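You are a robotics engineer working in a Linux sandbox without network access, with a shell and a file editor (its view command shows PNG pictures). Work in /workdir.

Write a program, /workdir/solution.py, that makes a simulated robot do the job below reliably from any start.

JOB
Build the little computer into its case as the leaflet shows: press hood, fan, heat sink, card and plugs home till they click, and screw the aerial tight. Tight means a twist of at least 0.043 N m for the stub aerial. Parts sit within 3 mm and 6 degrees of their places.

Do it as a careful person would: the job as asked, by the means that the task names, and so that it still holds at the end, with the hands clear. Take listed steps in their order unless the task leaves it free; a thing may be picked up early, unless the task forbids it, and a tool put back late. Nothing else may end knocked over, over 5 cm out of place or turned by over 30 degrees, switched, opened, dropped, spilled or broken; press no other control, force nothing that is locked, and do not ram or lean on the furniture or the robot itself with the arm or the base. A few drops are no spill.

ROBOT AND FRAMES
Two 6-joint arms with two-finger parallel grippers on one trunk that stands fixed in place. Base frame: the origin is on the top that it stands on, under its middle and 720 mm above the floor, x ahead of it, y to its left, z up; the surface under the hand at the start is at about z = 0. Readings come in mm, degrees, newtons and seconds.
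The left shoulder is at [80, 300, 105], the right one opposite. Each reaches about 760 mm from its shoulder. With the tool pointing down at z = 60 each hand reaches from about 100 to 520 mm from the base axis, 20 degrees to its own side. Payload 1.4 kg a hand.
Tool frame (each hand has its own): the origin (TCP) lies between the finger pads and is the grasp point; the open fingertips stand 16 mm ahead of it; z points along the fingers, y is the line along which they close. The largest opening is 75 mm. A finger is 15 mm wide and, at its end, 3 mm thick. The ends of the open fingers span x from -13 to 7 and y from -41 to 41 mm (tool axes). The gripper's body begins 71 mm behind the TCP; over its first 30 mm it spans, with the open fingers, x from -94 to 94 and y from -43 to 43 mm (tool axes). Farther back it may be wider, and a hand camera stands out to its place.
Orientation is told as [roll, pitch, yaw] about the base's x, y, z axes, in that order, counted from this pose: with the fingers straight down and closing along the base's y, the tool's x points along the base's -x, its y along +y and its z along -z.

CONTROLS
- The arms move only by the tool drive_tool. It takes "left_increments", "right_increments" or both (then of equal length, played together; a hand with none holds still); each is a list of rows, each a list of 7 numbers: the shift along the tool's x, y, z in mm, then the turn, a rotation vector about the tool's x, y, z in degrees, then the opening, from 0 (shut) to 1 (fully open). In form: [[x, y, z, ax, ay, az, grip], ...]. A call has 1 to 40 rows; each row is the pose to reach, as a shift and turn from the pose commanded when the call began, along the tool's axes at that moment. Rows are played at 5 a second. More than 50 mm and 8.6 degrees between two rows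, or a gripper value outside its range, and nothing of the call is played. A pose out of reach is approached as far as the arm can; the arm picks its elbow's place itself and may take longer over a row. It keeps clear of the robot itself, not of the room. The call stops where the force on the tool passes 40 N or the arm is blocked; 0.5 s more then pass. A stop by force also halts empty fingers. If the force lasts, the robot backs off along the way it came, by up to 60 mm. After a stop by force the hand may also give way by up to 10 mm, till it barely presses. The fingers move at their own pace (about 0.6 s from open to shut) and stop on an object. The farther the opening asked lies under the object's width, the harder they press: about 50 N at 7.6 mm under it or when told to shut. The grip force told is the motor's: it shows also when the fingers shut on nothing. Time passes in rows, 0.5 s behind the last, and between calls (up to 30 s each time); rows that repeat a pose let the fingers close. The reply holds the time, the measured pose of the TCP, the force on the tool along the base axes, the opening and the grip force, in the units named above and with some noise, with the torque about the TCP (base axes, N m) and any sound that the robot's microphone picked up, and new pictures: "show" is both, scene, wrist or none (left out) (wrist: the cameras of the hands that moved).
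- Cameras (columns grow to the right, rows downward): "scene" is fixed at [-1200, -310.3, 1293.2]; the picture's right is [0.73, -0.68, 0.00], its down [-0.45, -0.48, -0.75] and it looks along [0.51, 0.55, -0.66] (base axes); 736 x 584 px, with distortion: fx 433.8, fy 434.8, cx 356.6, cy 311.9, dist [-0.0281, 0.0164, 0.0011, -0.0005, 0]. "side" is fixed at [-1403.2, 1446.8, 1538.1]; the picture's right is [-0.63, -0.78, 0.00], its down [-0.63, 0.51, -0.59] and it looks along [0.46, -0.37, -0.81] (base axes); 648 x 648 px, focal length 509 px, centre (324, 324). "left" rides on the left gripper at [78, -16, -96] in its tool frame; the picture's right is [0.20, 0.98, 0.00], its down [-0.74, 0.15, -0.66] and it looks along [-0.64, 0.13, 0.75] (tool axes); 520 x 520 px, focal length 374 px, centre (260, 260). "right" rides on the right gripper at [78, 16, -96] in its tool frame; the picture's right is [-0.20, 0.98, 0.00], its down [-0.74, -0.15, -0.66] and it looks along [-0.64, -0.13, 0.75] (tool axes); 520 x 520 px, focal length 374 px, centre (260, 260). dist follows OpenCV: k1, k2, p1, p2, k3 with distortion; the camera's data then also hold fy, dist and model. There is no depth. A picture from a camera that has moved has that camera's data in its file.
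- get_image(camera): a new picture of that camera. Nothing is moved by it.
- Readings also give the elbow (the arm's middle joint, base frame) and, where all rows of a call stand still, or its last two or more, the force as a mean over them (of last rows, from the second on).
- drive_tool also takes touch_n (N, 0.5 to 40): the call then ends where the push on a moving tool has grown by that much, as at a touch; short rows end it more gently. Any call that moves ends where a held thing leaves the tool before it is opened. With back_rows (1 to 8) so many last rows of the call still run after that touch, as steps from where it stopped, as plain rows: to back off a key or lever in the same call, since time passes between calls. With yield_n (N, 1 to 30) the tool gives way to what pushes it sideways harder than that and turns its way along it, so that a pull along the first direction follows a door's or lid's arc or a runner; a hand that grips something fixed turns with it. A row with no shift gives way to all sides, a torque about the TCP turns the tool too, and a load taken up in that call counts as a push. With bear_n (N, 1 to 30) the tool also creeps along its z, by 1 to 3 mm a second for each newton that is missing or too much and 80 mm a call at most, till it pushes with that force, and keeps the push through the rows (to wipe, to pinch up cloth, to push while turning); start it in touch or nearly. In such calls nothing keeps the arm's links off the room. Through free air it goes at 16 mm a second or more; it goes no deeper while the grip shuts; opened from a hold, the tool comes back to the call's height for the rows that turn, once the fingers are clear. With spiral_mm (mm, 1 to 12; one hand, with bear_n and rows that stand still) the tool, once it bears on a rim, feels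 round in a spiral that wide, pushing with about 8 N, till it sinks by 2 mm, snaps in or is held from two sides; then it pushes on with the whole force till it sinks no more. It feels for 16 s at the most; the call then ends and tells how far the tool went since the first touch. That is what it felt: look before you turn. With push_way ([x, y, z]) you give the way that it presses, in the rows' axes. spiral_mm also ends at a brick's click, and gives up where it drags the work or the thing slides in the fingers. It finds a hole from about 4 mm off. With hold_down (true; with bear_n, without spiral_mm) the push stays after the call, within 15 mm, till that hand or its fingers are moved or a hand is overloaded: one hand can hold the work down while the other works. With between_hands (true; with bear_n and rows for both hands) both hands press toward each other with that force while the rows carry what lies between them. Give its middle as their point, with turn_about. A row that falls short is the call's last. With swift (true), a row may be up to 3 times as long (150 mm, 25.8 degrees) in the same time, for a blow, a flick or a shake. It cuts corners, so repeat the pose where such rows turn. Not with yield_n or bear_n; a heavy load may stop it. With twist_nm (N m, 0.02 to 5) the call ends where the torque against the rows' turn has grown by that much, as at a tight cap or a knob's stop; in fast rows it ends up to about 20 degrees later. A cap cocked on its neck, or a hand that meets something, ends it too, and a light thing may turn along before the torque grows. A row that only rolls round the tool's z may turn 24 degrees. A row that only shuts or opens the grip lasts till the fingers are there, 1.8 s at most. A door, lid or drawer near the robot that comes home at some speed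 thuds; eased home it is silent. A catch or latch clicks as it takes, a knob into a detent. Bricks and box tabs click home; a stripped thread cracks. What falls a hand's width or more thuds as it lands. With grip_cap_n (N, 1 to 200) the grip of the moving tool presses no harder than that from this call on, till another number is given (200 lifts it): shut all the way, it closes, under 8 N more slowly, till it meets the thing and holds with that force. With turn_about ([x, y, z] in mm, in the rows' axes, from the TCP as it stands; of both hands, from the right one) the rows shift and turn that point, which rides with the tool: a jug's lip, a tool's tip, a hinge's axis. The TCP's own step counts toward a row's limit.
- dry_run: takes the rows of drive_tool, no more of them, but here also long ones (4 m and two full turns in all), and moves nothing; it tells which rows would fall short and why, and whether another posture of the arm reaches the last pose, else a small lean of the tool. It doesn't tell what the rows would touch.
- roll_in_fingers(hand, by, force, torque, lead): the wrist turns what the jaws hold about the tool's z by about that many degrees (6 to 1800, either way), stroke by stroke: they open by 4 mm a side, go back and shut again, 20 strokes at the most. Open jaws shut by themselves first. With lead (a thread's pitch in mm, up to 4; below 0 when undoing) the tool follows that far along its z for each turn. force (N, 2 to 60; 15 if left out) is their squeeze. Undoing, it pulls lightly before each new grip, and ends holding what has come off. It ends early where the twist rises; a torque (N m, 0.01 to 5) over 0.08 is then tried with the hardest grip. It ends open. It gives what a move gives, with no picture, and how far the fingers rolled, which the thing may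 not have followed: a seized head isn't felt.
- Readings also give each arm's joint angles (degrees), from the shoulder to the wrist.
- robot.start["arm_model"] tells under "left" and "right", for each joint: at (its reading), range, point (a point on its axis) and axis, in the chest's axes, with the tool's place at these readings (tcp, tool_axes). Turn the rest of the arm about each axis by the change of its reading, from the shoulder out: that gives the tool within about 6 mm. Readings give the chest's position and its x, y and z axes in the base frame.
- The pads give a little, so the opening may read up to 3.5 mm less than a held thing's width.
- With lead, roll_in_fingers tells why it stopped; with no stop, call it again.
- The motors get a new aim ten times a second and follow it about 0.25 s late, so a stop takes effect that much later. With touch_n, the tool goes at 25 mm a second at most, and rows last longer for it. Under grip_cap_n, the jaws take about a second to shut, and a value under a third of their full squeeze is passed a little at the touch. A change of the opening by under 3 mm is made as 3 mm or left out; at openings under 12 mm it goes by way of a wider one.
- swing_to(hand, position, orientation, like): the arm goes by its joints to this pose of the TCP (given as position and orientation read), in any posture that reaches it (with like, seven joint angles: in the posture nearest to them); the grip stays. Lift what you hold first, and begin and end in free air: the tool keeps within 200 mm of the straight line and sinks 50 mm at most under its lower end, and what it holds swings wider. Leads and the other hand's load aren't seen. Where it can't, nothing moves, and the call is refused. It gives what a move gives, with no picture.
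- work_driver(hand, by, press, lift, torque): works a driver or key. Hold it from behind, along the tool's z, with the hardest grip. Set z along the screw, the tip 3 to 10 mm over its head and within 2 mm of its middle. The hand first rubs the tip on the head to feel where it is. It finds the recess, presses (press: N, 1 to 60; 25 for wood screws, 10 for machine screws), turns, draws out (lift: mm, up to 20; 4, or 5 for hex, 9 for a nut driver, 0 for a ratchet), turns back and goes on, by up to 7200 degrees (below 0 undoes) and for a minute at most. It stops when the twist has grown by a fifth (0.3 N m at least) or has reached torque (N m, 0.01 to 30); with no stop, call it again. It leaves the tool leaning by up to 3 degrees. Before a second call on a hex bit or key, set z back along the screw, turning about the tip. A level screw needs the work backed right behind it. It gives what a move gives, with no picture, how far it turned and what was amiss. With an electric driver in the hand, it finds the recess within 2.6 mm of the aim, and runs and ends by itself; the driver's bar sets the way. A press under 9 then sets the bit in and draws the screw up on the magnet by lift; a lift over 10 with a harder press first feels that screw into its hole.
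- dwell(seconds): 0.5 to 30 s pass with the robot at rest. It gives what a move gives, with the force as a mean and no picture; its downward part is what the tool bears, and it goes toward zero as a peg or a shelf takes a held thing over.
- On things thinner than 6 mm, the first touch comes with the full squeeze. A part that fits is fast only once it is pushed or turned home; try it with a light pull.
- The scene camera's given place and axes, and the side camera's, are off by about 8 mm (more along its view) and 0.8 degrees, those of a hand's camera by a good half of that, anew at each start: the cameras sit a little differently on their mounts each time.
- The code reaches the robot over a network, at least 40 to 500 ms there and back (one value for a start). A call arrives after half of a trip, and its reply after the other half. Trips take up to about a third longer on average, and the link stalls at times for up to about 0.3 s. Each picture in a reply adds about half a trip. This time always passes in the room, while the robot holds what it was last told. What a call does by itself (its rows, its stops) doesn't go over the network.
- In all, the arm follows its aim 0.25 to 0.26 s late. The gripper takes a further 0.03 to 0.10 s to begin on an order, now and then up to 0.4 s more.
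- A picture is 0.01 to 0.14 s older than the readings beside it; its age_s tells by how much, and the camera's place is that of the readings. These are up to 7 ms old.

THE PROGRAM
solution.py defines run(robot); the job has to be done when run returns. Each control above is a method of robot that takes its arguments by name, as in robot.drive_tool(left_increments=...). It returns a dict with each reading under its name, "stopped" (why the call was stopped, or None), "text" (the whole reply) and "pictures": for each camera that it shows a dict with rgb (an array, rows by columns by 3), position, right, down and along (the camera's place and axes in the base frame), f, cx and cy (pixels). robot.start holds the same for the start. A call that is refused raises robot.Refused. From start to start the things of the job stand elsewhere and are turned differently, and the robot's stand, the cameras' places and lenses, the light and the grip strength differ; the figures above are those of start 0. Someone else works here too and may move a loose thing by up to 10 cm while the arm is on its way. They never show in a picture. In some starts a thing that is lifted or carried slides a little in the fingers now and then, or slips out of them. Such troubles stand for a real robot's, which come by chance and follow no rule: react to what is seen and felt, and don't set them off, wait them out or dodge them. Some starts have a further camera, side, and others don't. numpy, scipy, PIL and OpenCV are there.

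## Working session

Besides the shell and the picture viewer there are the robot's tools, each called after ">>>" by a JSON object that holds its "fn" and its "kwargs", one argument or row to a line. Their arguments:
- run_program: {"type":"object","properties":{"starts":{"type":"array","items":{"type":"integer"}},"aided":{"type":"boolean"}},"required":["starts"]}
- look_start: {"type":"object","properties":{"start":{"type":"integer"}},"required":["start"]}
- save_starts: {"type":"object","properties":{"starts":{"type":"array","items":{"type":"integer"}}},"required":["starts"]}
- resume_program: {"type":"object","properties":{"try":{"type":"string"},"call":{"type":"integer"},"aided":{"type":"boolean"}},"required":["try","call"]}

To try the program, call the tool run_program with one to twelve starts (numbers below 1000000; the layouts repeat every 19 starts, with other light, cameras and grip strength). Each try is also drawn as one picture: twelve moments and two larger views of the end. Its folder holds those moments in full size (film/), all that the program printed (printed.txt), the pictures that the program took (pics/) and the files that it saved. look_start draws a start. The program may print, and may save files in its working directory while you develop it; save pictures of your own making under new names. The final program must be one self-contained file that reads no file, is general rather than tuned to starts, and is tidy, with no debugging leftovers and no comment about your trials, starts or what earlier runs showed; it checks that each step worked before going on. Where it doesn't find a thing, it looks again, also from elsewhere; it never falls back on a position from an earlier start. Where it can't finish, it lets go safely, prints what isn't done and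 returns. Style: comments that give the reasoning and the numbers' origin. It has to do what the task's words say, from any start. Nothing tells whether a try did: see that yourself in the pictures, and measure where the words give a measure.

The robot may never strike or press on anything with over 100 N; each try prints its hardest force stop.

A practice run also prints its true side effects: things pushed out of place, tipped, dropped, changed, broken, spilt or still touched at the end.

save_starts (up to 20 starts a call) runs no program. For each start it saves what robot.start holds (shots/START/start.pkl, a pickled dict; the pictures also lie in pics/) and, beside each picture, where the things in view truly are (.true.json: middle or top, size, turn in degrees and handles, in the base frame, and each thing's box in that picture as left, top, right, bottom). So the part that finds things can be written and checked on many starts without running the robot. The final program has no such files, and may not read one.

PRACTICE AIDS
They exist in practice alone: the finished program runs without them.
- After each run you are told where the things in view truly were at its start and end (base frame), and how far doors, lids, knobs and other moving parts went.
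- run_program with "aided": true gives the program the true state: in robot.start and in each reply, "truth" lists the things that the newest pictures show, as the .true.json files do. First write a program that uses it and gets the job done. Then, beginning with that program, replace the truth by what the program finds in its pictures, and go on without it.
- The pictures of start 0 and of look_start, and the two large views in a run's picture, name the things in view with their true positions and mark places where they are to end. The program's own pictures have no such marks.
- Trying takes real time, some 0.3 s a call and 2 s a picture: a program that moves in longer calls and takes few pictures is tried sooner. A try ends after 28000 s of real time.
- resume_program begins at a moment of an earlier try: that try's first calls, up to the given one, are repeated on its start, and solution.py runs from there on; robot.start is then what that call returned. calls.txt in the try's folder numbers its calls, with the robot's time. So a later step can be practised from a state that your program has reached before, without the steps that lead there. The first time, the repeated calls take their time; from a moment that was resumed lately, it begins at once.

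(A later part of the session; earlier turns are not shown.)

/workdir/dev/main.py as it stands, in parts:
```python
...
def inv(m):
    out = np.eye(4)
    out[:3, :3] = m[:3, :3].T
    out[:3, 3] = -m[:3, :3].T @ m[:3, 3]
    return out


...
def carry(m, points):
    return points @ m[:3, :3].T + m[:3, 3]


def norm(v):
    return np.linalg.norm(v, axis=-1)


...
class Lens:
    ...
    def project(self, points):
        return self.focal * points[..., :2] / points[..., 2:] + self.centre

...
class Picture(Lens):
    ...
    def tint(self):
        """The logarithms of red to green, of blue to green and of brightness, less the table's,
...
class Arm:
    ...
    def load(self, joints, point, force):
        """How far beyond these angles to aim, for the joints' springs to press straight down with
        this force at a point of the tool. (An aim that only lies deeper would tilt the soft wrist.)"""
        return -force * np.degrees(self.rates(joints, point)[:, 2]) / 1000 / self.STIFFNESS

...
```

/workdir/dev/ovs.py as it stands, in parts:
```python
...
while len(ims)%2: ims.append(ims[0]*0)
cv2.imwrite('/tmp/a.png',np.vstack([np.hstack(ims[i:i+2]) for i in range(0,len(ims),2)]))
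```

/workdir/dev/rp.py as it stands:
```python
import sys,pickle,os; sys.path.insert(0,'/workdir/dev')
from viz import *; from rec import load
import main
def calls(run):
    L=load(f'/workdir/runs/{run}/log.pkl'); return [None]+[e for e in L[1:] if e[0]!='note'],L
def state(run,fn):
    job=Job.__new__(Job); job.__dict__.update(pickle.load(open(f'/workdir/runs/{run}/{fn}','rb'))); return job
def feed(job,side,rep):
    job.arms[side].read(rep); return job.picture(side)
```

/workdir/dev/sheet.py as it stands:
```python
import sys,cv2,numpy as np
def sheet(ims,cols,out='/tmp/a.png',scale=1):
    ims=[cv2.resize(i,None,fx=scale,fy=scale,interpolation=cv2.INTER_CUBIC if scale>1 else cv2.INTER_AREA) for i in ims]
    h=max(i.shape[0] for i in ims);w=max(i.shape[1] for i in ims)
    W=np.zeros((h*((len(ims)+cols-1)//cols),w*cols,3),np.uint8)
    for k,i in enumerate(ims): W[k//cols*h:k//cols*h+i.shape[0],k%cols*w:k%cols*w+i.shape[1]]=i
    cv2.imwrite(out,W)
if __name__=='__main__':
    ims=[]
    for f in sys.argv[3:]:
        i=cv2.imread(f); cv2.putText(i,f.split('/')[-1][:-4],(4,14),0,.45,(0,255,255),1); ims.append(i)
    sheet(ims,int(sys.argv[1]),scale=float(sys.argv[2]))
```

```bash
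cd /workdir/dev; cat probe3.py drops.py; cat viz.py; cat > _t.py <<'EOF'
import pickle,numpy as np
D=pickle.load(open('drops.pkl','rb'))
print(D[0].keys(), D[0]['views'][0].keys()); print(D[0]['views'][0]['truth'])
for i,d in enumerate(D):
    t=[v['truth'] for v in d['views']]
    t=next((x for x in t if x),None)
    print(i,d['run'][-3:],d['name'],len(d['views']),t and {k:v for k,v in t.items() if k not in('name','box','size_mm','size','handles')})
EOF
python _t.py | cut -c1-260
```

```text
"""Drops each part mid-carry and photographs it."""
import sys,time,random; sys.path.insert(0,'/workdir/dev')
from hooks import *
def peer(job,point,turn):
    b=job.belief
    for side in sorted(job.arms,key=lambda s:norm(point-b.where(s+' foot')[:2,3])):
        out=point-b.where(side+' foot')[:2,3]
        for lean in (0,15,30,-15,45):
            goal=flat(*point,0,np.degrees(np.arctan2(out[1],out[0])))@pose(turn=(0,-lean,0))@flat(z=110,yaw=turn)@DOWN
            try:
                j=job.reach(side,goal,2,3); job.park(OTHER[side]); job.travel(side,j,grip=1,show='wrist'); return side
            except Trouble: pass
def run(robot):
    quiet(); robot=Log(robot); job=Job(robot); install(job); job.begin(); b=job.belief
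    for name in ('aerial','receiver','stick','heat sink','card','fan','board','hood'):
        part=PARTS[name]
        try:
            for s in job.arms: job.park(s)
            hold=next((h for _,h in job.takes(part)[:12] if job.gets_there(h,b.where(name),job.clearing(part,h),job.is_loose(part),.3)),None)
            if hold is None: say(name,'no hold'); continue
            job.pick(part,hold); side=hold.side; arm=job.arms[side]
            goal=arm.joints.copy(); p=b.where(side)[:2,3]
            for k in range(30):
                q=np.array([random.uniform(200,400),random.uniform(-200,200)+(120 if side=='left' else -120)])
                T=b.where(side).copy(); T[:2,3]=q; T[2,3]=110
                try: stops=job.route(side,job.reach(side,T,25,3)); break
                except Trouble: stops=None
            way=arm.through([arm.aimed()]+stops)[:40]; k=random.randint(1,len(way)-1)
            rows=arm.rows([arm.forward(j) for j in way+way[-1:]*min(3,40-len(way))]); key=side+'_increments'
            for r in rows[key][k:]: r[6]=(hold.width+4)/75
            arm.read(robot.drive_tool(**rows)); arm.grip=(hold.width+4)/75; arm.steady(); z=b.tool_at(side,way[k])[:3,3]
            job.held[side]=None; job.stand_on_table(name,b.where(name),60); job.recover(False)
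            r=robot.dwell(seconds=3); t=truth_of(robot.get_image(camera='scene'),name) or truth_of(r,name)
            if t is None:
                s=peer(job,z[:2],0); t=s and truth_of(job.arms[s].reply,name)
            if not t: say(name,'unseen',z.round()); continue
            job.stand_on_table(name,flat(*t['centre'][:2]),60); views=[]
            for turn in (40,-50):
                s=peer(job,np.array(t['centre'][:2]),turn)
                if s:
                    t=truth_of(job.arms[s].reply,name) or t; b.moved(s)
                    robot.note('drop',name=name,side=s,truth=t,eye=b.where(s+' eye'),pic=job.arms[s].reply['pictures'][s],n=robot.n); views.append(robot.n)
            say(name,'from',z.round(),'to',t['centre'],'tilt',t['tilt'],'dist',round(norm(z[:2]-t['centre'][:2])),views)
            save(job,'drop_'+name[:4])
        except Trouble as e:
            say(name,'trouble',e)
            try: job.held={s:None for s in job.arms}; job.recover(False)
            except Trouble: pass
from rp import *
import glob
def gather(pre):
    out=[]
    for d in sorted(glob.glob(f'/workdir/runs/{pre}_start*')):
        L=load(d+'/log.pkl'); run=os.path.basename(d); by={}
        for e in L[1:]:
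            if e[0]=='note' and e[1]['tag']=='drop': by.setdefault(e[2]['name'],[]).append(e[2])
        C=[None]+[e for e in L[1:] if e[0]!='note']
        for name,v in by.items():
            for x in v: x['reply']={k:w for k,w in C[x['n']][2].items() if k!='truth'}
            out.append(dict(run=run,name=name,views=v,state=os.path.basename(glob.glob(f'{d}/state*drop_{name[:4]}.pkl')[0])))
    return out
def crop(v,r=70,size=190):
    p=Picture(v['pic']); c=carry(inv(v['eye']),np.array(v['truth']['centre'])); u,w=p.project(c)
    im=cv2.getRectSubPix(v['pic']['rgb'][...,::-1].copy(),(2*r,2*r),(float(u),float(w)))
    im=cv2.resize((255*(im/255.)**(1/1.3)).astype(np.uint8),(size,size),interpolation=cv2.INTER_CUBIC)[::-1,::-1].copy()
    return im
if __name__=='__main__':
    D=gather('030'); pickle.dump(D,open('/workdir/dev/drops.pkl','wb')); print(len(D))
    for k,names in enumerate((('aerial','receiver','stick'),('heat sink','card','fan'))):
        rows=[]
        for nm in names:
            for j in (0,1):
                row=[]
                for d in D:
                    if d['name']==nm:
                        im=crop(d['views'][j],{'aerial':100,'heat sink':40,'card':50,'fan':60}.get(nm,70),240); cv2.putText(im,f"{d['run'][-3:]} t{d['views'][j]['truth']['tilt']}",(3,14),0,.45,(255,255,255),1); row.append(im)
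                rows.append(np.hstack(row))
        cv2.imwrite(f'/tmp/{"ab"[k]}.png',np.vstack(rows))
import sys; sys.path.insert(0,'/workdir/dev')
from main import *
from sheet import sheet
np.set_printoptions(precision=2,suppress=True,linewidth=190)
COLS=[(0,255,255),(255,0,255),(0,255,0),(0,0,255),(255,255,0),(255,128,0),(255,255,255)]*3
def draw(pic,items,scale=2,pad=14,box=None,gain=1.5,text='',size=None):
    """items: (shape, at, others)"""
    uvs=[pic.lines(s,at,pic.visible(s,at,o))[1] for s,at,o in items]
    al=np.concatenate(uvs+[np.zeros((0,2))])
    if box is None and len(al):
        lo=np.maximum(al.min(0).astype(int)-pad,0); hi=np.minimum(al.max(0).astype(int)+pad,520)
    else:
        box=box or (0,0,520,520); lo,hi=np.array(box[:2]),np.array(box[2:])
    if size: scale=min(size/max(hi-lo),6)
    im=pic.rgb[lo[1]:hi[1],lo[0]:hi[0],::-1]
    im=cv2.resize((255*(im/255.)**(1/gain)).astype(np.uint8),None,fx=scale,fy=scale,interpolation=cv2.INTER_CUBIC)
    for uv,col in zip(uvs,COLS):
        for u,v in np.round((uv-lo+.5)*scale-.5).astype(int):
            if u>=0 and v>=0: im[v:v+1+(scale>3),u:u+1+(scale>3)]=col
    im=np.ascontiguousarray(im[::-1,::-1])
    for i,t in enumerate(text.split('\n')):
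        cv2.putText(im,t,(3,14+15*i),0,.45,(0,0,0),3); cv2.putText(im,t,(3,14+15*i),0,.45,(255,255,255),1)
    return im
dict_keys(['run', 'name', 'views', 'state']) dict_keys(['name', 'side', 'truth', 'eye', 'pic', 'n', 'reply'])
{'name': 'stub aerial', 'centre': [333.0, -177.0, 11.0], 'size': [12.0, 12.0, 92.0], 'yaw': -107.0, 'tilt': 100, 'foot_top_z': [-5.0, 27.0]}
0 226 aerial 2 {'centre': [333.0, -177.0, 11.0], 'yaw': -107.0, 'tilt': 100, 'foot_top_z': [-5.0, 27.0]}
1 226 receiver 2 {'centre': [324.0, -254.0, 25.0], 'yaw': -78.0, 'tilt': 0, 'foot_top_z': [0.0, 49.0]}
2 226 stick 2 {'centre': [182.0, -172.0, 4.0], 'yaw': -136.0, 'tilt': 90, 'foot_top_z': [0.0, 8.0]}
3 226 heat sink 2 {'centre': [372.0, 226.0, 9.0], 'yaw': -37.0, 'tilt': 0, 'foot_top_z': [0.0, 18.0]}
4 226 card 2 {'centre': [265.0, 192.0, 3.0], 'yaw': 63.0, 'tilt': 97, 'foot_top_z': [-2.0, 9.0]}
5 226 fan 2 {'centre': [220.0, 51.0, 8.0], 'yaw': -45.0, 'tilt': 0, 'foot_top_z': [0.0, 15.0]}
6 226 hood 2 {'centre': [458.0, 316.0, 22.0], 'yaw': -180.0, 'tilt': 0, 'foot_top_z': [0.0, 44.0]}
7 227 aerial 2 {'centre': [344.0, 61.0, 6.0], 'yaw': -1.0, 'tilt': 90, 'foot_top_z': [-2.0, 13.0]}
8 227 receiver 2 {'centre': [403.0, -139.0, 4.0], 'yaw': -14.0, 'tilt': 90, 'foot_top_z': [0.0, 8.0]}
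9 227 stick 2 {'centre': [290.0, -167.0, 16.0], 'yaw': 131.0, 'tilt': 90, 'foot_top_z': [12.0, 20.0]}
10 227 heat sink 2 {'centre': [137.0, -124.0, 9.0], 'yaw': -19.0, 'tilt': 0, 'foot_top_z': [0.0, 18.0]}
11 227 card 2 {'centre': [298.0, -234.0, 13.0], 'yaw': -166.0, 'tilt': 0, 'foot_top_z': [0.0, 25.0]}
12 227 fan 2 {'centre': [214.0, -184.0, 8.0], 'yaw': 139.0, 'tilt': 0, 'foot_top_z': [0.0, 15.0]}
13 227 hood 2 {'centre': [341.0, 208.0, 22.0], 'yaw': -40.0, 'tilt': 0, 'foot_top_z': [0.0, 44.0]}
14 228 aerial 2 {'centre': [258.0, -37.0, 6.0], 'yaw': -148.0, 'tilt': 90, 'foot_top_z': [-2.0, 13.0]}
15 228 receiver 2 {'centre': [296.0, -307.0, 4.0], 'yaw': 20.0, 'tilt': 90, 'foot_top_z': [0.0, 8.0]}
16 228 stick 2 {'centre': [277.0, -104.0, 14.0], 'yaw': 104.0, 'tilt': 100, 'foot_top_z': [0.0, 28.0]}
17 228 heat sink 2 {'centre': [411.0, 243.0, 9.0], 'yaw': -121.0, 'tilt': 0, 'foot_top_z': [0.0, 18.0]}
18 228 card 2 {'centre': [219.0, 23.0, 13.0], 'yaw': 20.0, 'tilt': 0, 'foot_top_z': [0.0, 25.0]}
19 228 fan 2 {'centre': [172.0, -46.0, 8.0], 'yaw': -69.0, 'tilt': 0, 'foot_top_z': [0.0, 15.0]}
20 228 board 2 {'centre': [78.0, 142.0, 9.0], 'yaw': 128.0, 'tilt': 0, 'foot_top_z': [0.0, 17.0]}
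21 228 hood 2 {'centre': [371.0, 161.0, 22.0], 'yaw': 87.0, 'tilt': 0, 'foot_top_z': [0.0, 44.0]}
22 229 aerial 2 {'centre': [307.0, -256.0, 10.0], 'yaw': -84.0, 'tilt': 99, 'foot_top_z': [-5.0, 25.0]}
23 229 receiver 2 {'centre': [320.0, -119.0, 14.0], 'yaw': -65.0, 'tilt': 90, 'foot_top_z': [10.0, 18.0]}
24 229 stick 2 {'centre': [317.0, -67.0, 39.0], 'yaw': -104.0, 'tilt': 0, 'foot_top_z': [10.0, 67.0]}
25 229 heat sink 2 {'centre': [255.0, 106.0, 9.0], 'yaw': 117.0, 'tilt': 0, 'foot_top_z': [0.0, 18.0]}
26 229 card 2 {'centre': [182.0, -173.0, 3.0], 'yaw': 70.0, 'tilt': 97, 'foot_top_z': [-2.0, 9.0]}
27 229 fan 2 {'centre': [171.0, -49.0, 8.0], 'yaw': -165.0, 'tilt': 0, 'foot_top_z': [0.0, 15.0]}
28 229 board 2 {'centre': [246.0, 44.0, 15.0], 'yaw': -70.0, 'tilt': 8, 'foot_top_z': [0.0, 30.0]}
29 229 hood 2 {'centre': [351.0, 103.0, 22.0], 'yaw': 152.0, 'tilt': 0, 'foot_top_z': [0.0, 44.0]}
30 230 aerial 2 {'centre': [234.0, -6.0, 16.0], 'yaw': -175.0, 'tilt': 90, 'foot_top_z': [9.0, 23.0]}
31 230 receiver 2 {'centre': [184.0, -144.0, 12.0], 'yaw': -87.0, 'tilt': 109, 'foot_top_z': [0.0, 24.0]}
32 230 stick 2 {'centre': [293.0, -133.0, 4.0], 'yaw': 27.0, 'tilt': 90, 'foot_top_z': [0.0, 8.0]}
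33 230 heat sink 2 {'centre': [118.0, 54.0, 9.0], 'yaw': -34.0, 'tilt': 0, 'foot_top_z': [0.0, 18.0]}
34 230 card 2 {'centre': [431.0, -209.0, 13.0], 'yaw': -21.0, 'tilt': 180, 'foot_top_z': [0.0, 25.0]}
35 230 fan 2 {'centre': [280.0, -58.0, 15.0], 'yaw': -84.0, 'tilt': 28, 'foot_top_z': [0.0, 29.0]}
36 230 board 2 {'centre': [394.0, 38.0, 16.0], 'yaw': -75.0, 'tilt': 11, 'foot_top_z': [0.0, 32.0]}
37 230 hood 2 {'centre': [420.0, 312.0, 22.0], 'yaw': 102.0, 'tilt': 0, 'foot_top_z': [0.0, 44.0]}
38 231 aerial 2 {'centre': [321.0, -329.0, 58.0], 'yaw': -85.0, 'tilt': 0, 'foot_top_z': [12.0, 104.0]}
39 231 receiver 2 {'centre': [258.0, -330.0, 16.0], 'yaw': -86.0, 'tilt': 121, 'foot_top_z': [0.0, 32.0]}
40 231 stick 2 {'centre': [213.0, -79.0, 9.0], 'yaw': -84.0, 'tilt': 90, 'foot_top_z': [0.0, 18.0]}
41 231 heat sink 2 {'centre': [201.0, -212.0, 11.0], 'yaw': 36.0, 'tilt': 90, 'foot_top_z': [0.0, 22.0]}
42 231 card 2 {'centre': [227.0, -194.0, 13.0], 'yaw': 176.0, 'tilt': 0, 'foot_top_z': [0.0, 25.0]}
43 231 fan 2 {'centre': [183.0, -148.0, 8.0], 'yaw': -68.0, 'tilt': 0, 'foot_top_z': [0.0, 15.0]}
44 231 hood 2 {'centre': [371.0, 134.0, 22.0], 'yaw': -91.0, 'tilt': 0, 'foot_top_z': [0.0, 44.0]}
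45 232 aerial 2 {'centre': [243.0, -100.0, 46.0], 'yaw': -93.0, 'tilt': 0, 'foot_top_z': [0.0, 92.0]}
46 232 receiver 2 {'centre': [378.0, -249.0, 25.0], 'yaw': -97.0, 'tilt': 0, 'foot_top_z': [0.0, 49.0]}
47 232 stick 2 {'centre': [218.0, -155.0, 4.0], 'yaw': -107.0, 'tilt': 90, 'foot_top_z': [0.0, 8.0]}
48 232 heat sink 2 {'centre': [315.0, 151.0, 9.0], 'yaw': -54.0, 'tilt': 0, 'foot_top_z': [0.0, 18.0]}
49 232 card 2 {'centre': [320.0, 70.0, 13.0], 'yaw': 52.0, 'tilt': 0, 'foot_top_z': [0.0, 25.0]}
50 232 fan 2 {'centre': [238.0, 223.0, 19.0], 'yaw': 63.0, 'tilt': 90, 'foot_top_z': [2.0, 36.0]}
51 232 hood 2 {'centre': [415.0, 274.0, 22.0], 'yaw': 89.0, 'tilt': 0, 'foot_top_z': [0.0, 44.0]}
52 234 aerial 2 {'centre': [365.0, -293.0, 24.0], 'yaw': 158.0, 'tilt': 111, 'foot_top_z': [0.0, 48.0]}
53 234 receiver 2 {'centre': [332.0, -345.0, 4.0], 'yaw': -102.0, 'tilt': 90, 'foot_top_z': [0.0, 8.0]}
54 234 stick 2 {'centre': [306.0, -85.0, 4.0], 'yaw': -86.0, 'tilt': 90, 'foot_top_z': [0.0, 8.0]}
55 234 heat sink 2 {'centre': [106.0, 159.0, 9.0], 'yaw': 42.0, 'tilt': 180, 'foot_top_z': [0.0, 18.0]}
56 234 card 2 {'centre': [319.0, -68.0, 8.0], 'yaw': -3.0, 'tilt': 69, 'foot_top_z': [0.0, 17.0]}
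57 234 fan 2 {'centre': [227.0, -78.0, 8.0], 'yaw': 97.0, 'tilt': 0, 'foot_top_z': [0.0, 15.0]}
58 234 board 2 {'centre': [199.0, 213.0, 9.0], 'yaw': 20.0, 'tilt': 0, 'foot_top_z': [0.0, 17.0]}
59 234 hood 2 {'centre': [397.0, 288.0, 22.0], 'yaw': -114.0, 'tilt': 0, 'foot_top_z': [0.0, 44.0]}
```

```bash
cd /workdir/dev; cat > _t.py <<'EOF'
from rp import *
D=pickle.load(open('drops.pkl','rb'))
for nm in ('aerial','receiver','stick','heat sink','card','fan','board'):
    print(nm)
    for i,d in enumerate(D):
        if d['name']!=nm: continue
        o=[]
        for v in d['views']:
            p=Picture(v['pic']); c=carry(inv(v['eye']),np.array(v['truth']['centre'])); u,w=np.round(p.project(c)).astype(int)
            o.append(np.median(p.tint[w-4:w+5,u-4:u+5].reshape(-1,3),0))
        print('  ',i,d['views'][0]['truth']['tilt'],*o,u,w,round(norm(c)))
ims=[]
for i in (0,8,23,30,31,50,52,56):
    v=D[i]['views'][0]; im=v['pic']['rgb'][::-1,::-1,::-1].copy(); cv2.putText(im,f"{i} {D[i]['name']}",(3,16),0,.6,(255,255,255),1); ims.append(cv2.resize(im,(400,400),interpolation=cv2.INTER_AREA))
cv2.imwrite('/tmp/a.png',np.vstack([np.hstack(ims[:4]),np.hstack(ims[4:])]))
EOF
python _t.py
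```

```text
aerial
   0 100 [-0.1   0.16  0.02] [-0.06  0.07  0.12] 252 128 221
   7 90 [-0.   -0.01  0.17] [-0.01  0.    0.02] 253 130 221
   14 90 [-0.13  0.34 -0.71] [-0.12  0.31 -0.43] 265 135 222
   22 99 [-0.03  0.06 -0.69] [-0.17  0.39 -0.33] 253 134 218
   30 90 [-0.17  0.34 -0.79] [-0.2   0.37 -0.07] 255 130 215
   38 0 [ 0.02  0.08 -1.18] [-0.02  0.25 -0.95] 264 171 166
   45 0 [-0.01  0.04 -1.08] [-0.06  0.17 -0.74] 257 172 174
   52 111 [-0.12  0.3  -0.55] [-0.12  0.34 -0.62] 255 140 197
receiver
   1 0 [-0.13  0.26  1.09] [-0.03  0.06  0.03] 256 147 203
   8 90 [-0.08  0.2   0.8 ] [-0.04  0.14  0.7 ] 260 138 210
   15 90 [-0.12  0.23  0.96] [-0.12  0.25  0.95] 265 130 221
   23 90 [-0.11  0.23  0.97] [-0.1   0.21  1.02] 259 138 209
   31 109 [-0.09  0.19  0.82] [-0.07  0.17  0.92] 257 136 215
   39 121 [-0.11  0.25  0.83] [-0.13  0.26  0.8 ] 263 119 204
   46 0 [ 0.01 -0.03  0.34] [-0.07  0.18  0.65] 255 153 193
   53 90 [-0.1   0.22  0.89] [-0.1   0.23  0.85] 252 135 214
stick
   2 90 [ 1.08  0.13 -0.06] [0.51 0.27 0.24] 257 127 224
   9 90 [0.7  0.31 0.17] [0.93 0.29 0.14] 262 135 201
   16 100 [ 1.12  0.11 -0.13] [0.88 0.2  0.24] 267 140 214
   24 0 [ 0.63  0.22 -0.15] [ 1.04  0.1  -0.45] 260 153 192
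   32 90 [0.68 0.19 0.13] [0.32 0.26 0.19] 261 131 222
   40 90 [ 1.08  0.16 -0.39] [ 1.06 -0.24 -1.07] 263 126 211
   47 90 [0.96 0.19 0.07] [0.85 0.25 0.19] 260 129 211
   54 90 [0.78 0.24 0.16] [0.87 0.24 0.1 ] 254 131 213
heat sink
   3 0 [ 0.32 -0.1  -0.23] [ 0.45 -0.33 -0.6 ] 258 127 216
   10 0 [ 0.47 -0.26 -0.84] [ 0.28 -0.05  0.06] 256 130 210
   17 0 [ 0.3  -0.07 -0.02] [ 0.31 -0.11 -0.33] 257 137 223
   25 0 [ 0.41 -0.05 -0.71] [ 0.43 -0.12 -0.64] 266 138 216
   33 0 [ 0.36 -0.11 -0.27] [ 0.44 -0.29 -0.54] 254 127 220
   41 90 [ 0.41 -0.18 -0.55] [ 0.36 -0.11 -0.31] 260 126 210
   48 0 [ 0.26 -0.06 -0.17] [ 0.45 -0.42 -0.88] 252 146 211
   55 180 [ 0.37 -0.13 -0.06] [ 0.34 -0.2  -0.29] 251 134 215
card
   4 97 [-0.17  0.35  0.02] [-0.18  0.33 -0.48] 257 115 222
   11 0 [-0.18  0.31 -0.6 ] [-0.6  -0.29 -0.87] 261 137 205
   18 0 [-0.52 -0.08 -0.49] [-0.52 -0.21 -0.87] 251 139 221
   26 97 [-0.41  0.03 -0.51] [-0.5   0.01 -0.21] 261 125 221
   34 180 [-0.09  0.26 -0.39] [-0.    0.01  0.05] 253 128 213
   42 0 [-0.19 -0.22 -0.89] [-0.11  0.26 -0.44] 265 131 208
   49 0 [ 0.01 -0.01 -0.31] [ 0.01  0.   -0.66] 253 153 211
   56 69 [-0.12  0.28 -0.47] [-0.39  0.14  0.26] 254 131 209
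fan
   5 0 [0.21 0.19 0.03] [-0.01  0.27 -0.71] 256 125 216
   12 0 [ 0.5  -0.12  0.11] [ 0.46 -0.03  0.47] 261 131 210
   19 0 [ 0.56 -0.35 -0.96] [ 0.47 -0.19  0.32] 272 130 219
   27 0 [ 0.49 -0.23 -0.72] [ 0.53 -0.31 -0.38] 267 134 217
   35 28 [0.32 0.1  0.05] [ 0.43  0.02 -0.79] 260 138 209
   43 0 [ 0.57 -0.54 -0.16] [ 0.54 -0.29 -0.21] 262 114 213
   50 90 [ 0.29  0.07 -1.37] [-0.06  0.2  -1.03] 256 152 204
   57 0 [ 0.51 -0.31 -0.42] [ 0.41 -0.02  0.46] 256 139 213
board
   20 0 [ 0.04  0.51 -0.23] [ 0.06  0.53 -0.36] 251 131 221
   28 8 [-0.1   0.36 -0.12] [-0.1   0.33 -0.57] 264 141 207
   36 11 [-0.17  0.41  0.51] [-0.02  0.46 -0.02] 267 147 206
   58 0 [-0.01  0.4  -0.59] [ 0.08  0.49 -0.66] 250 139 215
```

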